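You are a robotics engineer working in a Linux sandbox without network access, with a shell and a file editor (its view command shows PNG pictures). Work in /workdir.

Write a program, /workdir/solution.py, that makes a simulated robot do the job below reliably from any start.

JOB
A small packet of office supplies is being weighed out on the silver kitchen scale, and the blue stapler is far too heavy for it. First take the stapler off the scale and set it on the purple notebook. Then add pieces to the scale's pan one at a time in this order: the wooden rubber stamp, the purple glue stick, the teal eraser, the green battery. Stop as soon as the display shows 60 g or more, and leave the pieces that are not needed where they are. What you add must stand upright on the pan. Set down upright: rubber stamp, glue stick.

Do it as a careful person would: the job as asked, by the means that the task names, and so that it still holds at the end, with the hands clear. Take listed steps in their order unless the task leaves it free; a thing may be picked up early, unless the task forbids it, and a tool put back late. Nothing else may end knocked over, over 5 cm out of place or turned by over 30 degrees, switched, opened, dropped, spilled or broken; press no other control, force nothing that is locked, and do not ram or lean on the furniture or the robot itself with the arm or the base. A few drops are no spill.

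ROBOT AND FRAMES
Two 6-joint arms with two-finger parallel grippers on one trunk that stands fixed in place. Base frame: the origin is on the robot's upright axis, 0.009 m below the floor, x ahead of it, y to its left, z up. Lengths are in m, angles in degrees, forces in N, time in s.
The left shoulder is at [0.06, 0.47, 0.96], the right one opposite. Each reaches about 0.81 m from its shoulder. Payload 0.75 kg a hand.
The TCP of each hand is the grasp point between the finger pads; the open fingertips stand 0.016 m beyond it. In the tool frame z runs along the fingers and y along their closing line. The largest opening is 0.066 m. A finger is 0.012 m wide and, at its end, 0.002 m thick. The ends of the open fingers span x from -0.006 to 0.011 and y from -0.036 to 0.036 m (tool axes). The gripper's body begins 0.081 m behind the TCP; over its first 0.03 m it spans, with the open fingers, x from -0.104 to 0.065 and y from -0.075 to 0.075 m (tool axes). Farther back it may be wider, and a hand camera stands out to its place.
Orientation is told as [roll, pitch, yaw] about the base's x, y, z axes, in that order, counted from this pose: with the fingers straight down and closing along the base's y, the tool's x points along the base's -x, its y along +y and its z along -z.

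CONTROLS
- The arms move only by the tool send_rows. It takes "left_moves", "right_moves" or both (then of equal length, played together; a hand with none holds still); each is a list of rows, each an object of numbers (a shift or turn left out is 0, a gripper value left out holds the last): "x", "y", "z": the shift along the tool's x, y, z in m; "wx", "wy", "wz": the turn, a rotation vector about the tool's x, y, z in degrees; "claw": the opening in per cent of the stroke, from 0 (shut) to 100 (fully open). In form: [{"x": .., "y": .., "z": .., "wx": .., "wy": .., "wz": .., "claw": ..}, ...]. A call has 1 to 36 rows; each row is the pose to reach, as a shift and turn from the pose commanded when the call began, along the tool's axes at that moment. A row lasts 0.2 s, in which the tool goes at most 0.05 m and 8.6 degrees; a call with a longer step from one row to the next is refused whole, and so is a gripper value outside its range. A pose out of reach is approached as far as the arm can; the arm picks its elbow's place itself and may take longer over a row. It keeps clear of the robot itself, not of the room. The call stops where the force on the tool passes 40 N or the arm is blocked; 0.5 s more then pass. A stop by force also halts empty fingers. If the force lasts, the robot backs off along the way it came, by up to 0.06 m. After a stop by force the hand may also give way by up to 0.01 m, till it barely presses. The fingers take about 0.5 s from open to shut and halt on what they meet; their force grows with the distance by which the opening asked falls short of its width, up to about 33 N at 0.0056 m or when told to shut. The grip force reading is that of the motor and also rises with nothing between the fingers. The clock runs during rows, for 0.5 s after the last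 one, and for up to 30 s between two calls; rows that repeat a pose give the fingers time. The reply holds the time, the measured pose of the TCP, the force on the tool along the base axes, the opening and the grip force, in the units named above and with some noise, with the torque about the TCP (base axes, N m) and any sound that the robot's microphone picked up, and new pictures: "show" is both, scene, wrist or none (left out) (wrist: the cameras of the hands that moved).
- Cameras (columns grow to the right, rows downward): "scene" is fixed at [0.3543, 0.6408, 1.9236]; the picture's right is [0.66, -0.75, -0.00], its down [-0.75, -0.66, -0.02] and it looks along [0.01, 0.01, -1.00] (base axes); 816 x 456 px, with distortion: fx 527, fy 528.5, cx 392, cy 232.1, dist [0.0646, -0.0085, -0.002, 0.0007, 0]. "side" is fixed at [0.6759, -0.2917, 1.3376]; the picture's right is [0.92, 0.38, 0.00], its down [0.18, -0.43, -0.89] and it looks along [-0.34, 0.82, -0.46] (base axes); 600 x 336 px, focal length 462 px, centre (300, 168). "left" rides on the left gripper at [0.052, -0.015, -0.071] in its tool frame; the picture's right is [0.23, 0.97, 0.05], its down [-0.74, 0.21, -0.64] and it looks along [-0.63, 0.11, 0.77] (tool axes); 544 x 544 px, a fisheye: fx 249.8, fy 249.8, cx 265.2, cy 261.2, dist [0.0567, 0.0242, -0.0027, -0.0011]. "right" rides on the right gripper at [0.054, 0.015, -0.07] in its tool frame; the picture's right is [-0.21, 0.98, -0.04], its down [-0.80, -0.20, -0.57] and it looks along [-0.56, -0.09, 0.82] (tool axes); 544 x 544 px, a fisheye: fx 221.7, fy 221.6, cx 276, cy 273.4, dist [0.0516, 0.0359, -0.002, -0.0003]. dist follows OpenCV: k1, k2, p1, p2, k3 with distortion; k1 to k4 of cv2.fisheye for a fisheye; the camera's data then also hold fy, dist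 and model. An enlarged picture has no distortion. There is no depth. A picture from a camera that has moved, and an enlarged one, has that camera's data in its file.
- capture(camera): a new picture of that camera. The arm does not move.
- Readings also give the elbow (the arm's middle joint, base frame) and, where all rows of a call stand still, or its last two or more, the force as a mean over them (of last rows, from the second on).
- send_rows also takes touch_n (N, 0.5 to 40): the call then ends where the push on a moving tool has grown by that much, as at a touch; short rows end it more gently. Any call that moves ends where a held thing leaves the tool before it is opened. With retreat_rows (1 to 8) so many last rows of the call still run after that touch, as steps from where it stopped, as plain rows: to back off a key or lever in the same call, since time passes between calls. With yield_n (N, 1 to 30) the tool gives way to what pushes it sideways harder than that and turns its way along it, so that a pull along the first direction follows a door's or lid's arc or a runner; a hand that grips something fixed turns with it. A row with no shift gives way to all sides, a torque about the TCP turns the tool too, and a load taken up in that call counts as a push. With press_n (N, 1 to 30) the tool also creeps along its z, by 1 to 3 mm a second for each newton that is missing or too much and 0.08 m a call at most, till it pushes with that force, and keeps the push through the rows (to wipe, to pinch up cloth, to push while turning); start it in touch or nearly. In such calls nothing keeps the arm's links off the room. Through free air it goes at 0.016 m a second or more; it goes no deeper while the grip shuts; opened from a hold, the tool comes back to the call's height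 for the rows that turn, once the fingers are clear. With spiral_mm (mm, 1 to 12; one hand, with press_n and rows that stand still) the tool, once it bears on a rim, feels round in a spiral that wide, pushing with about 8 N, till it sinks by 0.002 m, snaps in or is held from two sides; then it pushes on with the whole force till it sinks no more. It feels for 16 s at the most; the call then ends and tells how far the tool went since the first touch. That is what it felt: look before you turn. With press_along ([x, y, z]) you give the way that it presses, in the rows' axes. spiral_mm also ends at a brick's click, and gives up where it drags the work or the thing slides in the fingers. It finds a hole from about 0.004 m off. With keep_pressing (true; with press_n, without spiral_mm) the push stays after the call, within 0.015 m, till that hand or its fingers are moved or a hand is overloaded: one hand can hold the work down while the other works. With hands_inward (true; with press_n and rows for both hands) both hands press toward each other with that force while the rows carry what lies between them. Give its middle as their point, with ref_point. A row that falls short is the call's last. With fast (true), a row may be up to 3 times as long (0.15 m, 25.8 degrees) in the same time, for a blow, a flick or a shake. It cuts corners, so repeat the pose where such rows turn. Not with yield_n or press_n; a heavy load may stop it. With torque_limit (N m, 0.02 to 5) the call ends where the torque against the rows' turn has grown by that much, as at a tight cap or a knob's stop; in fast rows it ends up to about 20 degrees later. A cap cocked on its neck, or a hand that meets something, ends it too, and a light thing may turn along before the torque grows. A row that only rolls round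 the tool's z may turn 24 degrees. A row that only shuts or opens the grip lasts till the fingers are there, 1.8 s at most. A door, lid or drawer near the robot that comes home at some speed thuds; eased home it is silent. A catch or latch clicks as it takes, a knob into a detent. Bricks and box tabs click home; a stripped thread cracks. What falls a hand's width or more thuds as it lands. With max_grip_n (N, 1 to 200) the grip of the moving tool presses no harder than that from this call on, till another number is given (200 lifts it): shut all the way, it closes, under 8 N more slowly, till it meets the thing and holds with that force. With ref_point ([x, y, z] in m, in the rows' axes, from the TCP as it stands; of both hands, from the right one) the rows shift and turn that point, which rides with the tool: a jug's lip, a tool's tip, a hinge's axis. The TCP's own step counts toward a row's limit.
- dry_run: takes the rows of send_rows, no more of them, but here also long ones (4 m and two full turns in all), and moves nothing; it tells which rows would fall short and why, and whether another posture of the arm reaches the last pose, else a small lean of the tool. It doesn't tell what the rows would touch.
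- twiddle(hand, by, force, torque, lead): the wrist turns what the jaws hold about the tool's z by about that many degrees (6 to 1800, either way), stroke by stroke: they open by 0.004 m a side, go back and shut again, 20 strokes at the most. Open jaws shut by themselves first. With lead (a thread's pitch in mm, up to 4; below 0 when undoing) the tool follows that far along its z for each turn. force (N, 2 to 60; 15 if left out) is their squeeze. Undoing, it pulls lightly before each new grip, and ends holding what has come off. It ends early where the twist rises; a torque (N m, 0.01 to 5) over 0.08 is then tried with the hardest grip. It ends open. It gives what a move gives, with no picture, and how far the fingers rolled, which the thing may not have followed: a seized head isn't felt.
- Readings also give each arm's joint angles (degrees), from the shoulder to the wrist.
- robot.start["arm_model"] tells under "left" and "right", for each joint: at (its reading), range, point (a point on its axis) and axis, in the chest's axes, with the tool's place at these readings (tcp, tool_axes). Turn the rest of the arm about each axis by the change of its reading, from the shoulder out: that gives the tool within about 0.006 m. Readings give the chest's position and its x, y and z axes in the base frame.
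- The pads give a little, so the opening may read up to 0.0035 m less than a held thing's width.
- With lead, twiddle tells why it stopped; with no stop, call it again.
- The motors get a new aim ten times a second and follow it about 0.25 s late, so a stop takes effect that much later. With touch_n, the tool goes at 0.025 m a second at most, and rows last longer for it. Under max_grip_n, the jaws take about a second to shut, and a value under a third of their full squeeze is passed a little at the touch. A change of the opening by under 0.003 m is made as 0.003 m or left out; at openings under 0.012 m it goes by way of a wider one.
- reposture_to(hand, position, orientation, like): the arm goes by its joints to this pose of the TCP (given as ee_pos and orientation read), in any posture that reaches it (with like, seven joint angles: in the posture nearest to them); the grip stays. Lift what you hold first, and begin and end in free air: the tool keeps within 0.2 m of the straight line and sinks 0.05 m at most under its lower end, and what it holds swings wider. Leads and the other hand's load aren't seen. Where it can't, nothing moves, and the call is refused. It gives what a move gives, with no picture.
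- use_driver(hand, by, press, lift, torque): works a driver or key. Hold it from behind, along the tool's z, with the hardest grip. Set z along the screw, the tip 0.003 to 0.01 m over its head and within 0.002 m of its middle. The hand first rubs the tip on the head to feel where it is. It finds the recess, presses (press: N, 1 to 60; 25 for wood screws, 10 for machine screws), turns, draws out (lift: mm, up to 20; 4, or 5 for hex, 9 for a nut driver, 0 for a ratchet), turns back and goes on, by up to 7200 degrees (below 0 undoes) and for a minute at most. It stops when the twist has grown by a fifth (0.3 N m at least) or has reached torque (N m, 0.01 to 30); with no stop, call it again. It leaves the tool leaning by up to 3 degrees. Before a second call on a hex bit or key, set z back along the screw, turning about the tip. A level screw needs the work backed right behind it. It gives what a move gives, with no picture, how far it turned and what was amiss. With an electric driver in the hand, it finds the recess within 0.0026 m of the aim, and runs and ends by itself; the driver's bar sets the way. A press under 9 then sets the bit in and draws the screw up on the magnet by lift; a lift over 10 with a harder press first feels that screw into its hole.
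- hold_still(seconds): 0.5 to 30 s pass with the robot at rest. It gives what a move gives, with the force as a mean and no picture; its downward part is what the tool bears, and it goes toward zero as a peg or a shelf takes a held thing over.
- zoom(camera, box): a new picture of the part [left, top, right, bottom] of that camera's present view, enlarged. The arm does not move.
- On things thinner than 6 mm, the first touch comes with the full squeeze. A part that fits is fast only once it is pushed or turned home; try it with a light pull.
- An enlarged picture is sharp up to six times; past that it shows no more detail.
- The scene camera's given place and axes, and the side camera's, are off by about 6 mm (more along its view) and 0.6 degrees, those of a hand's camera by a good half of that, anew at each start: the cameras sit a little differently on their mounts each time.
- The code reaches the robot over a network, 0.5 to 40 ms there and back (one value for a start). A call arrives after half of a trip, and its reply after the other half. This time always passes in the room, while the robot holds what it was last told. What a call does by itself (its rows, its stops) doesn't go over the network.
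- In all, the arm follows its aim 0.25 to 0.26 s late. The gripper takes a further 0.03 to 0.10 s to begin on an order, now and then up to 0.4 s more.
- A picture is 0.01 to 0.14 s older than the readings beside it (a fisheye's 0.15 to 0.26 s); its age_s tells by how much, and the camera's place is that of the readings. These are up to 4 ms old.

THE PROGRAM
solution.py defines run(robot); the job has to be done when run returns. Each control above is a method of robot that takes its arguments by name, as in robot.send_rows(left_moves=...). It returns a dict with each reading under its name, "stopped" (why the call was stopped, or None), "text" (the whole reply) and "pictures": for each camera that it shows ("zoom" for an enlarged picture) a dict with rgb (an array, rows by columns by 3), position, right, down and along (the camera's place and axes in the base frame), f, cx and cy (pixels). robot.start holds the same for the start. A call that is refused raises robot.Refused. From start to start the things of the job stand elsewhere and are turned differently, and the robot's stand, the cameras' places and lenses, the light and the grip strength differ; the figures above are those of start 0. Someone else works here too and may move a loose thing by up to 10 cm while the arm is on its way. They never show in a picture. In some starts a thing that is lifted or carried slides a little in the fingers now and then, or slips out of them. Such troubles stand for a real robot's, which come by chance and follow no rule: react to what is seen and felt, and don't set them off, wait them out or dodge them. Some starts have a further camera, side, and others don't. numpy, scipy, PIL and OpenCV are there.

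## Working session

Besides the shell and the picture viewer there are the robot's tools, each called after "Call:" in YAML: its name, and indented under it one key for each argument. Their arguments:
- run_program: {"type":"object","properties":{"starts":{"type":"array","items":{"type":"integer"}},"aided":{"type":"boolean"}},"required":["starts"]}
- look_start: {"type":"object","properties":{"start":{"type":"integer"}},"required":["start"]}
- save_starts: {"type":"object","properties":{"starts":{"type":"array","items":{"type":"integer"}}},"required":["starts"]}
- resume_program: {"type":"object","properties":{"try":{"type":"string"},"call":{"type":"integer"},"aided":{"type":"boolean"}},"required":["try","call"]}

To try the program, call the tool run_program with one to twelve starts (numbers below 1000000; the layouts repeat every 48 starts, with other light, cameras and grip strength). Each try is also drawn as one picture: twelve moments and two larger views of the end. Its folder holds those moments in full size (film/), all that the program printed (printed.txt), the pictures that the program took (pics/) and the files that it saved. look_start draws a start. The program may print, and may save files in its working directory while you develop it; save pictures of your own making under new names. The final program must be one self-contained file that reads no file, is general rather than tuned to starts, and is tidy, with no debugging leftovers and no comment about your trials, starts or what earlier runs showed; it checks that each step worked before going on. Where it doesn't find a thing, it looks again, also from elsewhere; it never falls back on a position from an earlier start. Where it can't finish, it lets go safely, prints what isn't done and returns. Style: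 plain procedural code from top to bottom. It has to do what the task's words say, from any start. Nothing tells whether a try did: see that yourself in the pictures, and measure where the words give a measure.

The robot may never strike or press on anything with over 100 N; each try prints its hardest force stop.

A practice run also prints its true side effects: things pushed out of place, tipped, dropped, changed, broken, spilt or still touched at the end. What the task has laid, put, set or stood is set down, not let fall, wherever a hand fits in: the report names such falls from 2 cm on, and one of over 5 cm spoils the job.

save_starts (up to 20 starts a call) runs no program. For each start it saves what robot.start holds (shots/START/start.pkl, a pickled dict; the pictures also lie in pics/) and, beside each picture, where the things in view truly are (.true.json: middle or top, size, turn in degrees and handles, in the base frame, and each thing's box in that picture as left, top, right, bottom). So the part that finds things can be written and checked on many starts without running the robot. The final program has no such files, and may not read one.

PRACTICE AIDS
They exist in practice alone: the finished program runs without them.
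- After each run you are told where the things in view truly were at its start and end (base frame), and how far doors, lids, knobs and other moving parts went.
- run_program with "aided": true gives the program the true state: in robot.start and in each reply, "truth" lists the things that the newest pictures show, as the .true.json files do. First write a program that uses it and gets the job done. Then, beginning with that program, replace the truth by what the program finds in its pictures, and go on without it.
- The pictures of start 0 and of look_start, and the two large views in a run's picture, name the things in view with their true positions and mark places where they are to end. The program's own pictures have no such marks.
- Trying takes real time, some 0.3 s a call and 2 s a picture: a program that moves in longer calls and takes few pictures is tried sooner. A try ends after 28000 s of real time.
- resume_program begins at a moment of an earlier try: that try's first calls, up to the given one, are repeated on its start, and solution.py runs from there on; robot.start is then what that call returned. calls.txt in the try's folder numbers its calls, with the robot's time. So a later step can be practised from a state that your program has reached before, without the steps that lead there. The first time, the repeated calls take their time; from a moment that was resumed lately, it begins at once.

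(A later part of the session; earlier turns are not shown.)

```bash
cd /workdir && ls && wc -l src/*.py && cat runs/025_start162/trace.txt | tail -80
```

```text
an1.py
an2.py
an3.py
an4.py
an5.py
an6.py
an7.py
an8.py
dev.py
ed.py
exp
masks.py
mk.sh
pics
runs
sheet.py
shots
show.py
solution.py
src
start0
tmp
trace.py
   77 src/10_geom.py
   90 src/20_shapes.py
  112 src/30_camera.py
  135 src/40_fit.py
  148 src/50_arm.py
  161 src/60_find.py
  224 src/70_plan.py
   91 src/80_look.py
   43 src/85_display.py
  115 src/88_survey.py
  153 src/90_handle.py
   61 src/95_run.py
 1410 total
 14 survey True L0.750 sl3 sl5 sl89 ne100 sp96 sm86 ge33 ge96 es76 bt84  scale[490 -97] noteb[438 148] stapl[508 -98] stamp[242 -27] glue [ 349 -288] erase[ 286 -165] batte[ 450 -281]L
 14 PLAN stapler right c4.8 lean 43 to [420 136 763]
 16 look r 0.90 [ -1 -10  -4] [ 2 -1 -2] sight stapler 1.00 [0 0]
 18 look r 0.82 [  1 -13  -3] [ 2  0 -1] sight stapler 0.77 [0 0]
 20 look r 0.72 [  4 -14  -3] [ 2  1 -1] sight stapler 0.63 [0 0]
 23 look r 0.76 [  4 -14  -3] [ 2  1 -1]
 25 look r 0.78 [  4 -14  -3] [ 2  0 -1] held 0.53 0.53/0.53 tilt 1 h 36 o 31.2 sup 0.00/0
 27 look r 0.96 [  6 -15  -4] [ 2  1 -1] held 0.53 0.53/0.53 tilt 0 h 35 o 31.2 sup 1.00/22
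 29 look r 0.95 [  5 -12  -3] [2 1 0] held 0.53 0.53/0.53 tilt 1 h 38 o 31.2 sup 1.00/23
 31 look r 0.87 [  3 -15  -1] [0 2 0] held 0.53 0.57/0.57 tilt 1 h 37 o 31.2 sup 0.73/26
 33 look r 1.00 [  1 -14  -2] [-2  1  0] held 0.53 0.47/0.47 tilt 1 h 30 o 31.2 sup 1.00/23 sight notebook 1.00 [0 0]
 35 look r 0.96 [  1 -14  -2] [-2  1  0] held 0.53 0.50/0.50 tilt 0 h 23 o 31.2 sup 0.96/23
 39 lowered gap 3.6
 50 survey True L0.750 sl90 ne100 sp83 sm83 ge96 es75 bt82  scale[490 -97] noteb[438 148] stapl[422 139] stamp[242 -27] glue [ 349 -288] erase[ 286 -165] batte[ 450 -281]L
 51 weigh 0
 51 PLAN stamp right c4.0 lean 20 to [525 -87 768]
 53 look r 0.86 [  1 -16   0] [ 1  1 -2] sight stamp 0.76 [0 0]
 55 look r 0.86 [  2 -16   1] [ 1  1 -1] sight stamp 0.77 [0 0]
 57 look r 0.85 [  2 -16   1] [ 1  1 -1] sight stamp 0.80 [0 0]
 60 look r 0.97 [  2 -16   0] [ 1  1 -1]
 62 look r 0.95 [  2 -15  -1] [ 1  1 -1] held 0.74 0.76/0.76 tilt 1 h 15 o 27.3 sup 1.00/46
 64 look r 0.87 [  2 -18  -2] [ 0  1 -1] held 0.74 0.78/0.78 tilt 0 h 18 o 27.3 sup 1.00/21
 66 look r 0.92 [  0 -15  -4] [ 1  1 -1] held 0.74 0.70/0.70 tilt 1 h 38 o 27.3 sup 1.00/71
 68 look r 0.89 [  0 -13  -4] [ 0  1 -1] held 0.74 0.73/0.73 tilt 1 h 36 o 27.3 sup 0.94/124
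 70 look r 0.95 [ -1 -12  -3] [0 2 0] held 0.74 0.65/0.65 tilt 1 h 39 o 27.3 sup 1.00/36 sight scale 0.94 [0 0]
 72 look r 0.98 [ -1 -11  -2] [ 0  2 -1] held 0.74 0.62/0.62 tilt 0 h 29 o 27.3 sup 1.00/33
 77 lowered gap 0.6
 88 survey True L0.750 sl89 ne100 sp78 sm66 ge95 es74 bt81  scale[490 -97] noteb[438 148] stapl[422 139] stamp[525 -86] glue [ 349 -288] erase[ 286 -165] batte[ 450 -281]L
 89 weigh 45
 89 PLAN glue stick right c2.6 lean 10 to [ 476 -111  768]
 91 look r 0.86 [  3 -13  -4] [ 0  2 -1] sight glue stick 0.94 [0 0]
 93 look r 0.77 [  4 -14  -5] [ 0  2 -1] sight glue stick 0.93 [0 0]
 95 look r 0.64 [  4 -14  -4] [ 0  1 -1] sight glue stick 0.65 [0 0]
 98 look r 0.53 [  4 -14  -4] [ 0  1 -1]
100 look r 0.43 [  5 -14  -4] [ 0  1 -2] held 0.74 0.77/0.77 tilt 1 h 15 o 23.4 sup 0.43/23
102 look r 0.79 [  3 -14  -3] [ 0  2 -1] held 0.74 0.85/0.85 tilt 1 h 24 o 23.4 sup 0.79/57
104 look r 0.95 [  1 -12  -2] [ 0  2 -1] held 0.74 0.88/0.88 tilt 0 h 35 o 23.4 sup 1.00/102
106 look r 0.95 [  0 -12  -1] [ 0  2 -1] held 0.74 0.88/0.88 tilt 0 h 38 o 23.4 sup 0.98/122
108 look r 0.83 [  0 -11  -2] [ 0  2 -1] held 0.74 0.95/0.95 tilt 0 h 37 o 23.4 sup 0.92/116 sight scale 0.93 [0 1]
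110 look r 0.83 [  0 -11  -2] [ 0  2 -1] held 0.74 0.99/0.99 tilt 0 h 29 o 23.4 sup 0.90/118
115 lowered gap 3.7
145 survey True L0.750 sl91 ne100 sp79 sm43 sm43 sm0 sm0 sm0 ge96 es71 bt83 sl90 ne99 sp78 sm50 sm44 sm0 sm0 sm0 ge97 es72 bt80  scale[490 -97] noteb[438 148] stapl[422 139] stamp[ 495 -100]L glue [ 479 -110] erase[ 286 -165] batte[ 450 -281]L
145 PLAN stamp None
```

```bash
cd /workdir && cat src/88_survey.py src/95_run.py
```

```text
# ---------------------------------------------------------------- surveying the desk

# Waist angles at which the folded right and left arm leave the overhead camera a clear view.
PARKINGS = [(0, 15), (20, -80), (80, 15)]


def park(job):
    for hand, waist in zip(("right", "left"), PARKINGS[job["parking"]]):
        goal = shift(*SHOULDERS[hand]) @ turn("z", waist) @ hand_pose((0.24, 0, 0.1))
        for _ in range(2):
            if np.linalg.norm(difference(job[hand]["pose"], goal)[:3]) > 0.03:
                swing(job, hand, goal)
        guess_aim(hand, job[hand])


def zoomed(job, view, point, half):
    """An enlarged picture of what lies within half of a point in a view."""
    middle, size = project(view, point), half * view["f"] / np.linalg.norm(point - view["pose"][:3, 3])
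    limits = np.array(view["rgb"].shape[1::-1])
    box = np.r_[np.clip(middle - size, 0, limits - 30), np.clip(middle + size, 30, limits)].astype(int).tolist()
    closer = make_view(job["robot"].zoom(camera=view["camera"], box=box)["pictures"]["zoom"])
    closer["pose"] = view["pose"] @ inverse(view["given"]) @ closer["given"]
    classify(closer, view["desk"], view["grey"])
    return closer


def find(job, view, name, expected=None):
    """Looks closely where a thing is expected and at its likely places in a view, and notes where it stands."""
    corners, places = box_points(name), list(likely_places(job, view, name))
    if expected is not None:
        places.insert(0, apply(expected, SHAPES[name][0]["middle"]))
    best = least = 0.62 if name == "glue stick" else 0.45
    for place in places:
        closer = zoomed(job, view, place, 0.5 * np.linalg.norm(np.ptp(corners, axis=0)) + 0.03)
        pose, score = match(job, closer, name, place)
        if pose is None:
            continue
        if name == "scale" and "bare" not in job:
            pose, score = refine(closer, name, pose, [], 10, height_mm=20)
        score *= ramp(in_picture(view, project(view, apply(pose, corners))).mean(), 0.3, 0.7)
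        if score > best:
            best, job["things"][name] = score, pose
            if score > least + (0.1 if place is places[0] else 0.25):
                break


def map_clutter(job, view):
    """Marks what is bare desk, and gives all that is neither desk nor a known thing a height to keep clear of."""
    known = np.zeros(view["rgb"].shape[:2], np.uint8)
    for shape, pose in bodies_of(job):
        corners = project(view, apply(pose, np.vstack([piece["points"] for piece in shape])))
        cv2.fillConvexPoly(known, cv2.convexHull(np.rint(corners).astype(np.int32)), 1)
    unknown = 1 - cv2.dilate(known, np.ones((9, 9)))
    ground, above = (project(view, at_height(PLAN, job["level"] + height)) for height in (0.005, 0.05))
    other = (1 - view["masks"]["desk"]) * unknown
    low = ndimage.binary_opening(sample(other, ground) > 0.6, np.ones((2, 2)))
    tall = ndimage.binary_opening(ndimage.binary_closing(sample(other, above) > 0.6), np.ones((9, 9)))
    tall &= cv2.blur(sample(other * view["masks"]["black"], above), (21, 21)) > 0.04
    tall &= ~ndimage.binary_dilation(TRUNK, iterations=9)
    job["clutter"] = np.maximum(0.015 * low, 0.088 * tall)
    job["bare"] = (sample(view["masks"]["desk"] * unknown, ground) > 0.5) & in_picture(view, ground) & WORKSPACE


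def view_from_hand(job, point):
    """Takes the better placed hand to where its camera sees a point on the desk, and gives that view."""
    maps, options = height_maps(job, "scale"), []
    for hand, shoulder in SHOULDERS.items():
        yaw, backs = bearing(point - shoulder), np.arange(0.06, 0.3, 0.03)
        poses = np.array([hand_pose((*point[:2], job["level"] + 0.17), yaw, 10) @ shift(x=back) for back in backs])
        poses[:, 2, 3] = job["level"] + 0.17
        costs = awkwardness(job, maps, hand, poses) + 10 * backs
        options.append((costs.min(), hand, poses[costs.argmin()]))
    cost, hand, pose = min(options, key=lambda option: option[0])
    park(job)
    if cost < HOPELESS:
        swing(job, hand, pose)
    return look(job, hand, 8, 3)


def survey(job, needed):
    """Finds the things anew from overhead: with the arms parked otherwise, then with a hand, if one is missing."""
    first, expected = job["parking"], job["things"]
    for attempt in range(len(PARKINGS) + 1):
        job["parking"], job["things"] = (first + attempt) % len(PARKINGS), {}
        park(job)
        view = job["scene"] = scene_view(job, job["robot"].capture(camera="scene")["pictures"]["scene"])
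        for name in SHAPES:
            find(job, view, name, expected.get(name))
            job["level"] = job["things"]["scale"][2, 3] if "scale" in job["things"] else job["level"]
        if "scale" in job["things"]:
            map_clutter(job, view)
        if set(needed) <= set(job["things"]):
            return True
    for x, y in ((0, 0), (0.2, -0.15), (0, -0.25), (-0.2, -0.1)) if "scale" in job["things"] else ():
        view = view_from_hand(job, apply(job["things"]["scale"], (x, y, 0)))
        for name in set(needed) - set(job["things"]):
            find(job, view, name)
        if set(needed) <= set(job["things"]):
            return True
    return False


def weigh(job, least):
    """Reads the display from overhead, else with a hand. Gives None if it can't be read."""
    scale = job["things"]["scale"]
    display = apply(scale, SHAPES["scale"][1]["middle"])
    for aside in (None, None, 0.0, 0.05):
        park(job)
        view = job["scene"] if aside is None else view_from_hand(job, display + aside * scale[:3, 0])
        grams = read_display(zoomed(job, view, display, 0.045), scale, least)
        if grams is not None:
            return grams
    return None


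# ---------------------------------------------------------------- the job


def begin(robot):
    job = {"robot": robot, "left": {}, "right": {}, "things": {}, "level": 0.75,
           "missed": [], "halted": [], "fallen": None}
    note(job, robot.start)
    for hand in SHOULDERS:
        job[hand].update(sense=SUNK, load=0.0, offset=np.eye(4), twist=np.eye(4), holds=None)
        guess_aim(hand, job[hand])
    camera = robot.start["pictures"]["scene"]
    job["eye"] = np.array(camera["position"])
    job["parking"] = int(shadow(job["eye"], job["eye"] + camera["along"], job["level"])[1] > 0.25)
    return job


def stands_on(job, name, support):
    """Whether a thing is well on the notebook, or upright and wholly on the scale's pan."""
    if name not in job["things"]:
        return False
    top, half = (PAN, PAN_HALF + 0.002) if support == "scale" else (COVER, COVER_HALF + 0.02)
    pose = inverse(job["things"][support] @ top) @ job["things"][name]
    return (np.abs(apply(pose, CORNERS[name])[:, :2]) < half).all() and (support != "scale" or tilt(pose) < 10)


def work(job):
    """Looks, does the first step that is not done, and looks again. Gives what is left undone, or None."""
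    steps, weights = [("stapler", "notebook")], [0]
    for _ in range(16):
        needed = SUPPORTS + [name for name, _ in steps]
        if not survey(job, needed):
            return "can't find the " + ", ".join(name for name in needed if name not in job["things"])
        to_do = [step for step in steps if step[0] == job["fallen"] or not stands_on(job, *step)]
        if not to_do:
            weights.append(weigh(job, weights[-1]))
            if weights[-1] is None:
                return "can't read the display"
            print(f"The display shows {weights[-1]} g.")
            if weights[-1] >= ENOUGH:
                return None
            if len(steps) > len(PIECES):
                return "all pieces together weigh too little"
            steps.append((PIECES[len(steps) - 1], "scale"))
        name, support = to_do[0] if to_do else steps[-1]
        if name in job["things"] and not transfer(job, name, support) and not stands_on(job, name, support):
            return f"there is no way to bring the {name} onto the {support}"
    return f"the {name} does not stand on the {support}"


def run(robot):
    job = begin(robot)
    try:
        undone = work(job)
    except robot.Refused as refusal:
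        undone = f"a call was refused ({refusal})"
        for hand in SHOULDERS:
            if job[hand]["holds"]:
                put_down_here(job, hand)
                let_go(job, hand)
    park(job)
    print(f"The packet is not weighed out: {undone}." if undone else "Done.")
```

```bash
cd /workdir && cat src/60_find.py src/40_fit.py; cat show.py masks.py
```

```text
# ---------------------------------------------------------------- finding things

CELL = 0.005
PLAN_CORNER = np.array([-0.1, -1.35])
PLAN_SIZE = np.array([220, 540])
PLAN = PLAN_CORNER + CELL * np.moveaxis(np.indices(PLAN_SIZE), 0, -1)
TRUNK, TRUNK_TOP = (PLAN[..., 0] < 0.185) & (np.abs(PLAN[..., 1]) < 0.605), 0.835
WORKSPACE = (PLAN[..., 0] > 0.18) & (np.hypot(PLAN[..., 0] - 0.06, np.abs(PLAN[..., 1]) - 0.47) < 0.85)


def cells_of(points):
    return np.clip(np.rint((points[..., :2] - PLAN_CORNER) / CELL), 0, PLAN_SIZE - 1).astype(np.int32)


def at_height(places, height):
    return np.concatenate([places, np.full(places.shape[:-1] + (1,), height)], -1)


def shadow(eye, points, height):
    """Where the lines from the eye through the points meet a level plane."""
    return eye[:2] + (points - eye)[..., :2] * (height - eye[2]) / np.minimum((points - eye)[..., 2:], -0.01)


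def bodies_of(job, without=()):
    return [(SHAPES[name], pose) for name, pose in job["things"].items() if name not in without]


def level_under(job, name, points):
    """The height of the top that a thing would rest on at each of the points."""
    levels = np.full(points.shape[:-1], job["level"])
    for support in SUPPORTS:
        if name not in SUPPORTS and support in job["things"]:
            size = SHAPES[support][0]["points"].max(0)
            over = (np.abs(apply(inverse(job["things"][support]), points)[..., :2]) < size[:2] - 0.003).all(-1)
            levels = np.where(over, job["level"] + size[2], levels)
    return levels


def slopes_near(job, name, place):
    """No slope, and near an edge of the scale or the notebook also that of a thing which leans over it."""
    tops = level_under(job, name, place + 0.055 * COMPASS)
    leaning = nudge(np.r_[0, 0, 0, 0.4 * np.cross(unit(tops @ COMPASS), UP)], np.zeros(3))
    return [np.eye(4), leaning] if np.ptp(tops) else [np.eye(4)]


def settled(job, name, pose, eye):
    """A pose, tipped and moved along the line of sight till the thing rests on the tops and edges below it."""
    points = SOLID[name]
    for _ in range(14):
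        middle = apply(pose, points.mean(0))
        tipped = [pose] + [nudge(np.r_[0, 0, 0, 0.04 * axis], middle) @ pose for axis in COMPASS]
        spots = np.array([apply(each, points) for each in tipped])
        rises = (level_under(job, name, spots) - spots[..., 2]).max(1)
        best = rises.argmin() if rises.min() < rises[0] - 0.0001 else 0
        pose = shift(*rises[best] * (eye - middle) / (eye - middle)[2]) @ tipped[best]
        if best == 0 and abs(rises[0]) < 0.001:
            break
    return pose


def likely_places(job, view, name):
    """The middles of the patches in a view that have a thing's main colour and about its size."""
    main = SHAPES[name][0]
    height = job["level"] + main["middle"][2]
    pixels = project(view, at_height(PLAN, height))
    mask = sample(view["masks"][main["colour"]], pixels) * in_picture(view, pixels)
    if name == "scale":
        mask = np.maximum(mask, sample(view["masks"]["blue"], pixels))
    if name == "glue stick" and "notebook" in job["things"]:
        ground = at_height(shadow(view["pose"][:3, 3], at_height(PLAN, height), job["level"]), job["level"])
        mask *= (np.abs(apply(inverse(job["things"]["notebook"]), ground)[..., :2]) > (0.084, 0.115)).any(-1)
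    size = 0.4 * np.sqrt(np.prod(np.sort(np.ptp(main["points"], axis=0))[1:])) / CELL
    blobs = (cv2.GaussianBlur(mask, (0, 0), size) - cv2.GaussianBlur(mask, (0, 0), 1.8 * size)) * WORKSPACE
    if name != "scale" and "scale" in job["things"]:
        blobs *= ramp(np.linalg.norm(PLAN - job["things"]["scale"][:2, 3], axis=2), 0.6, 0.35)
    peaks = (blobs == ndimage.maximum_filter(blobs, int(3 * size) + 5)) & (blobs > 0.03)
    return at_height(PLAN[peaks][np.argsort(-blobs[peaks])[:5]], height)


def votes_for(view, colour, pixels):
    """How much each pixel speaks for or against a part of that colour lying there."""
    mask = sample(view["masks"][colour], pixels)
    if colour == "white":
        return 0.15 * (mask - max(0.4, np.percentile(mask, 70)))
    if colour == "steel":
        mask = np.maximum(mask, sample(view["masks"]["blue"], pixels))
    if colour == "wood":
        mask = np.maximum(mask, 0.35 * sample(view["masks"]["brown"], pixels))
    return np.maximum(mask - 0.4, -0.1 if colour == "cap wall" else -0.4)


def guesses(job, view, name, place):
    """The poses near a place whose coloured silhouettes best cover those colours in the view."""
    shape, eye = SHAPES[name], view["pose"][:3, 3]
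    span = np.ptp(np.vstack([piece["points"] for piece in shape]), axis=0).max()
    cell, half, play = span / 60, 75, 25
    patch = place[:2] + cell * (np.moveaxis(np.indices([2 * (half + play) + 1] * 2), 0, -1) - half - play)
    pixels = project(view, at_height(patch, place[2]))
    colours = sorted({piece["colour"] for piece in shape} - {None})
    votes = [votes_for(view, colour, pixels) * in_picture(view, pixels) for colour in colours]
    found, level = [], level_under(job, name, place)
    for rest, slope in product(RESTS[name], slopes_near(job, name, place)):
        tried = []
        for yaw in range(0, 360, 10):
            pose = shift(z=level) @ slope @ turn("z", yaw) @ rest
            middle = apply(pose, shape[0]["middle"])
            pose[:2, 3] += shadow(eye, place, middle[2]) - middle[:2]
            drawn = np.zeros([2 * half + 1] * 2, np.uint8)
            for piece in sorted(shape, key=lambda piece: round(apply(pose, piece["middle"])[2], 4)):
                corners = np.rint((shadow(eye, apply(pose, piece["points"]), place[2]) - place[:2]) / cell + half)
                cv2.fillConvexPoly(drawn, cv2.convexHull(corners[:, ::-1].astype(np.int32)),
                                   ([None] + colours).index(piece["colour"]))
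            score = sum(cv2.matchTemplate(vote, np.float32(drawn == index + 1), cv2.TM_CCORR)
                        for index, vote in enumerate(votes))
            pose[:2, 3] += cell * (np.array(np.unravel_index(score.argmax(), score.shape)) - play)
            tried.append((score.max(), pose))
        best = int(np.argmax([score for score, _ in tried]))
        found += [tried[best], tried[best - 18]]
    most = max(score for score, _ in found)
    return [(score / most, pose) for score, pose in found if score > 0.7 * most]


def refine(view, name, pose, screens, play_mm, height_mm=0):
    """Shifts and turns a thing on its top till its outline fits. Gives the pose and how well it agrees."""
    spread = spread_of((play_mm, play_mm, height_mm), (0, 0, 2 * play_mm))
    pose = fit(view, [(SHAPES[name], pose)], screens, pose[:3, 3], spread, wide=not height_mm) @ pose
    return pose, agreement(view, [(SHAPES[name], pose)], screens, faint=0.3)


def match(job, view, name, place):
    """The best fitting pose of a thing near a place, and how well it agrees with the view."""
    screens, fits = bodies_of(job, without=[name]), [(0.0, None, 0.0)]
    for cover, pose in guesses(job, view, name, place):
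        pose, score = refine(view, name, pose, screens, 3)
        for _ in range(0 if name in SUPPORTS else 2):
            resting = settled(job, name, pose, view["pose"][:3, 3])
            if np.abs(resting - pose).max() > 1e-4:
                pose, score = refine(view, name, resting, screens, 3)
        whole = agreement(view, [(SHAPES[name], pose)], screens, faint=1.0)
        fits.append((whole + 2 * cover - 0.1 * (tilt(pose) > 45), pose, (score + whole) / 2))
    return max(fits, key=lambda result: result[0])[1:]


def colours_at(view, points):
    pixels = project(view, points)
    return sample(cv2.GaussianBlur(view["colours"], (0, 0), 1.5), pixels)[in_picture(view, pixels)]


def scene_view(job, picture):
    """The view of the overhead camera, its colours judged against the desk and the robot's own grey."""
    view = make_view(picture, "scene")
    middle = shadow(view["pose"][:3, 3], apply(view["pose"], UP), job["level"])
    ahead = colours_at(view, at_height(PLAN[WORKSPACE & (np.linalg.norm(PLAN - middle, axis=2) < 0.45)], job["level"]))
    ahead = ahead[ahead[:, 0] > np.percentile(ahead[:, 0], 75) - 0.7]
    warmth = ahead[:, 1] - 2 * ahead[:, 2]
    desk = commonest(ahead[warmth > np.median(warmth)])
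    trunk = colours_at(view, at_height(PLAN[TRUNK], TRUNK_TOP))
    classify(view, desk, commonest(trunk) if len(trunk) > 100 else desk + [0, -0.07, 0.28])
    return view


# ---------------------------------------------------------------- colours and outline fitting

FAINT = ["white", "trim", "cap wall"]


def ramp(values, low, high):
    return np.clip((values - low) / (high - low), 0, 1).astype(np.float32)


def commonest(colours):
    """The colour in the densest cluster of hues."""
    colours = colours[::max(1, len(colours) // 600)]
    close = np.linalg.norm(colours[:, None, 1:] - colours[None, :, 1:], axis=2) < 0.05
    return np.median(colours[close[close.sum(1).argmax()]], 0)


def classify(view, desk, grey):
    """Gives the view a soft mask for each colour, from how desk and neutral grey look in it."""
    light = view["colours"][..., 0] - desk[0]
    red, blue = np.moveaxis(cv2.GaussianBlur(view["colours"], (0, 0), 0.6)[..., 1:] - grey[1:], -1, 0)
    desk_red, desk_blue = desk[1:] - grey[1:]
    hue, strength = np.degrees(np.arctan2(blue, red)), np.hypot(red, blue)
    off_desk = np.hypot(red - desk_red, blue - desk_blue)
    greyness = off_desk / (strength + off_desk + 1e-6)
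    masks = {name: ramp(np.abs(wrap(hue - middle)), width + 8, width - 4) * ramp(strength, 0.5 * least, 1.2 * least)
             for name, middle, width, least in [("purple", 52, 38, 0.17), ("blue", 137, 25, 0.11),
                                                ("teal", 180, 14, 0.2), ("green", 214, 20, 0.18),
                                                ("wood", -54, 24, 0.25), ("display", 214, 35, 0.05)]}
    masks["brown"] = masks["wood"] * ramp(light, -0.08, -0.2)
    masks["wood"] *= ramp(red - desk_red - 0.3 * (blue - desk_blue), 0.05, 0.13)
    masks["blue"] *= ramp(strength - 0.1 * light, 0.16, 0.22)
    masks["steel"] = masks["white"] = ramp(greyness, 0.4, 0.65) * ramp(strength, 0.2, 0.12)
    masks["trim"] = masks["cap top"] = masks["cap wall"] = masks["purple"]
    masks["black"] = ramp(light, -0.6, -1.0)
    masks["desk"] = ramp(greyness, 0.5, 0.38) * ramp(off_desk, 0.25, 0.17) * ramp(light, -1.2, -0.9)
    view.update(masks=masks, desk=desk, grey=grey, blurred={})


def mask_at(view, colours, pixels, blur=0):
    """The mask of each point's own colour at its pixels (points run along the first axis)."""
    values = np.zeros(pixels.shape[:-1], np.float32)
    for colour in set(colours):
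        if (colour, blur) not in view["blurred"]:
            mask = view["masks"][colour]
            view["blurred"][colour, blur] = cv2.GaussianBlur(mask, (0, 0), blur) if blur else mask
        values[colours == colour] = sample(view["blurred"][colour, blur], pixels[colours == colour])
    return values


def picture_motion(view, points, outward, pivot):
    """Pixels of outline points, their normals, and how they move with a shift and a turn about pivot."""
    pixels = project(view, points)
    by_shift = np.stack([(project(view, points + 1e-5 * axis) - pixels) / 1e-5 for axis in np.eye(3)], -1)
    by_turn = np.cross((points - pivot)[:, None], by_shift)
    tangent = unit(np.einsum("nij,nj->ni", by_shift, np.cross(points - view["pose"][:3, 3], outward)))
    return pixels, tangent[:, ::-1] * [1, -1], np.concatenate([by_shift, by_turn], -1)


def find_edges(view, pixels, normals, colours, reach):
    """The distance along each normal to the nearest clear edge of that colour, and how clear it is."""
    steps = np.arange(-reach - 3, reach + 4)
    lines = pixels[:, None] + normals[:, None] * steps[:, None]
    rgb = ndimage.gaussian_filter1d(sample(view["rgb"], lines).astype(float), 0.7, axis=1)
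    mask = mask_at(view, colours, lines)
    change = rgb[:, 2:] - rgb[:, :-2]
    slope = np.linalg.norm(change - 0.5 * change.mean(2, keepdims=True), axis=2)[:, 1:-1]
    slope /= rgb.mean((1, 2))[:, None] + 10
    floor = 0.25 * (np.isin(colours, FAINT)[:, None] + (colours == "cap top")[:, None] * mask[:, :-6])
    step = np.maximum((mask[:, :-6] + mask[:, 1:-5] - mask[:, 5:-1] - mask[:, 6:]) / 2, floor)
    before, here, after = slope[:, :-2], slope[:, 1:-1], slope[:, 2:]
    clear = (here >= before) * (here >= after) * here / (here + 0.06) * ramp(step, 0.05, 0.5)
    best = (clear * (1 - 0.35 * np.abs(steps[3:-3]) / reach)).argmax(1)
    at = np.arange(len(best)), best
    fine = (after[at] - before[at]) / (4 * here[at] - 2 * after[at] - 2 * before[at] + 1e-9)
    return best - reach + np.clip(fine, -0.5, 0.5), clear[at]


def search(view, bodies, screens, pivot, spread):
    """A wide random search for the motion (in units of spread) that lays the outlines on their colours."""
    points, outward, colours = outline(view, bodies, screens)
    if len(points) < 8:
        return np.zeros(6)
    pixels, normals, motion = picture_motion(view, points, outward, pivot)
    motion = motion @ spread
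    random = np.random.default_rng(0)
    mean, root = np.zeros(6), np.eye(6) * 1.3
    for blur in (8, 8, 4, 4, 2, 2):
        tries = mean + random.normal(size=(400, 6)) @ root.T
        moved = pixels[:, None] + np.swapaxes(motion @ tries.T, 1, 2)
        gap = normals[:, None] * (blur + 1)
        contrast = mask_at(view, colours, moved - gap, blur) - mask_at(view, colours, moved + gap, blur)
        best = tries[np.argsort(0.003 * (tries ** 2).sum(1) - contrast.mean(0))[:40]]
        mean, root = best.mean(0), np.linalg.cholesky(np.cov(best.T) * 1.5 + 1e-4 * np.eye(6))
    return mean


def fit(view, bodies, screens, pivot, spread, wide=False):
    """The common motion of the bodies that lays their outlines on the picture's edges.

    The columns of spread are the motions (shift, then turn about pivot) that count as one standard deviation.
    """
    amount = search(view, bodies, screens, pivot, spread) if wide else np.zeros(6)
    for reach in (10, 6, 4, 3):
        move = nudge(spread @ amount, pivot)
        points, outward, colours = outline(view, [(shape, move @ pose) for shape, pose in bodies], screens)
        if len(points) < 8:
            break
        pixels, normals, motion = picture_motion(view, points, outward, apply(move, pivot))
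        distance, clear = find_edges(view, pixels, normals, colours, reach)
        rows = np.einsum("ni,nij->nj", normals, motion) @ spread
        change = np.zeros(6)
        for width in (reach, reach / 2, reach / 3, reach / 3):
            weights = clear / (1 + ((distance - rows @ change) / width) ** 2) ** 2 / 4
            change = np.linalg.solve(rows.T * weights @ rows + np.eye(6), rows.T @ (weights * distance) - amount)
        amount += change
    return nudge(spread @ amount, pivot)


def agreement(view, bodies, screens=(), faint=0.0):
    """The share of the visible outline that lies on an edge of its colour; faint is the weight of pale parts."""
    points, outward, colours = outline(view, bodies, screens)
    weights = np.where(np.isin(colours, FAINT), faint, 1.0)
    if weights.sum() < 6:
        return 0.0
    pixels, normals, _ = picture_motion(view, points, outward, np.zeros(3))
    allowed = np.clip(0.001 * view["f"] / np.linalg.norm(points - view["pose"][:3, 3], axis=1), 0.5, 4) + 0.8
    distance, clear = find_edges(view, pixels, normals, colours, int(allowed.max()) + 2)
    return float(np.average((np.abs(distance) < allowed) & (clear > 0.2), weights=weights))


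def spread_of(shift_mm, turn_degrees, axes=np.eye(3)):
    sizes = np.r_[np.ones(3) * shift_mm / 1000, np.radians(np.ones(3) * turn_degrees)]
    return np.kron(np.eye(2), axes) * sizes


from dev import *
import sys
ims=[];lab=[];cache={}
for a in sys.argv[1:]:
    run,idx=a.split(':'); d=sorted(glob.glob(f'runs/*_start{run}'))[-1]; L=pickle.load(open(d+'/log.pkl','rb'))
    for i in eval('['+idx+']'):
        t,n,k,r=L[i-1]
        if not r.get('pictures'): print('none',i,t,n); continue
        v=make_view(list(r['pictures'].values())[0]); im=np.ascontiguousarray(v['rgb'][...,::-1])
        if 'state' in r:
            job=r['state']; arm=job[k['camera']]; v['pose']=r['view']['pose']
            im=draw(v,hand_bodies(arm),img=draw(v,bodies_of(job,[arm['holds']]),hand_bodies(arm)),col=(0,255,0))
        elif 'match' in r and r['match'][2][0] is not None:
            im=draw(v,[(SHAPES[r['match'][0]],r['match'][2][0])]); H,W=im.shape[:2]; im=im[:,(W-H)//2:(W+H)//2]
        ims.append(im); lab.append(f'{run}:{i} {t}')
sheet(ims,'tmp/a.png',min(4,len(ims)),size=400 if len(ims)>2 else 700,labels=lab)
from dev import *
import sys
ims=[];lab=[]
for a in sys.argv[1:]:
    run,idx=a.split(':'); d=sorted(glob.glob(f'runs/*_start{run}'))[-1]; L=pickle.load(open(d+'/log.pkl','rb'))
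    for i in eval('['+idx+']'):
        t,n,k,r=L[i-1]; v=make_view(list(r['pictures'].values())[0])
        S=next(x[3] for x in L[i-1:] if 'survey' in x[3])['scene']
        c=r.get('view',S); classify(v,c['desk'],c['grey']); print(run,i,'desk',c['desk'],'grey',c['grey'],'d-g',(c['desk']-c['grey'])[1:],'scene d-g',(S['desk']-S['grey'])[1:])
        m=sum(v['masks'][q][...,None]*np.array(col) for q,col in (('purple',(255,0,255)),('blue',(255,0,0)),('wood',(0,128,255)),('teal',(128,128,0)),('green',(0,255,0)),('steel',(90,90,90))))
        im=np.clip(m,0,255).astype(np.uint8); rgb=np.ascontiguousarray(v['rgb'][...,::-1])
        if 'state' in r:
            job=r['state']; arm=job[k['camera']]; v['pose']=r['view']['pose']
            rgb=draw(v,hand_bodies(arm),img=draw(v,bodies_of(job,[arm['holds']]),hand_bodies(arm)),col=(0,255,0)); print('mount',difference(inverse(arm['pose'])@v['given'],arm['mount'])*[1e3,1e3,1e3,57,57,57])
        elif r.get('match') and r['match'][2][0] is not None: rgb=draw(v,[(SHAPES[r['match'][0]],r['match'][2][0])])
        if n=='zoom': H,W=im.shape[:2]; im=im[:,(W-H)//2:(W+H)//2]; rgb=rgb[:,(W-H)//2:(W+H)//2]
        ims+=[rgb,im]; lab+=[f'{run}:{i}','']
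sheet(ims,'tmp/a.png',4,size=380,labels=lab)
```

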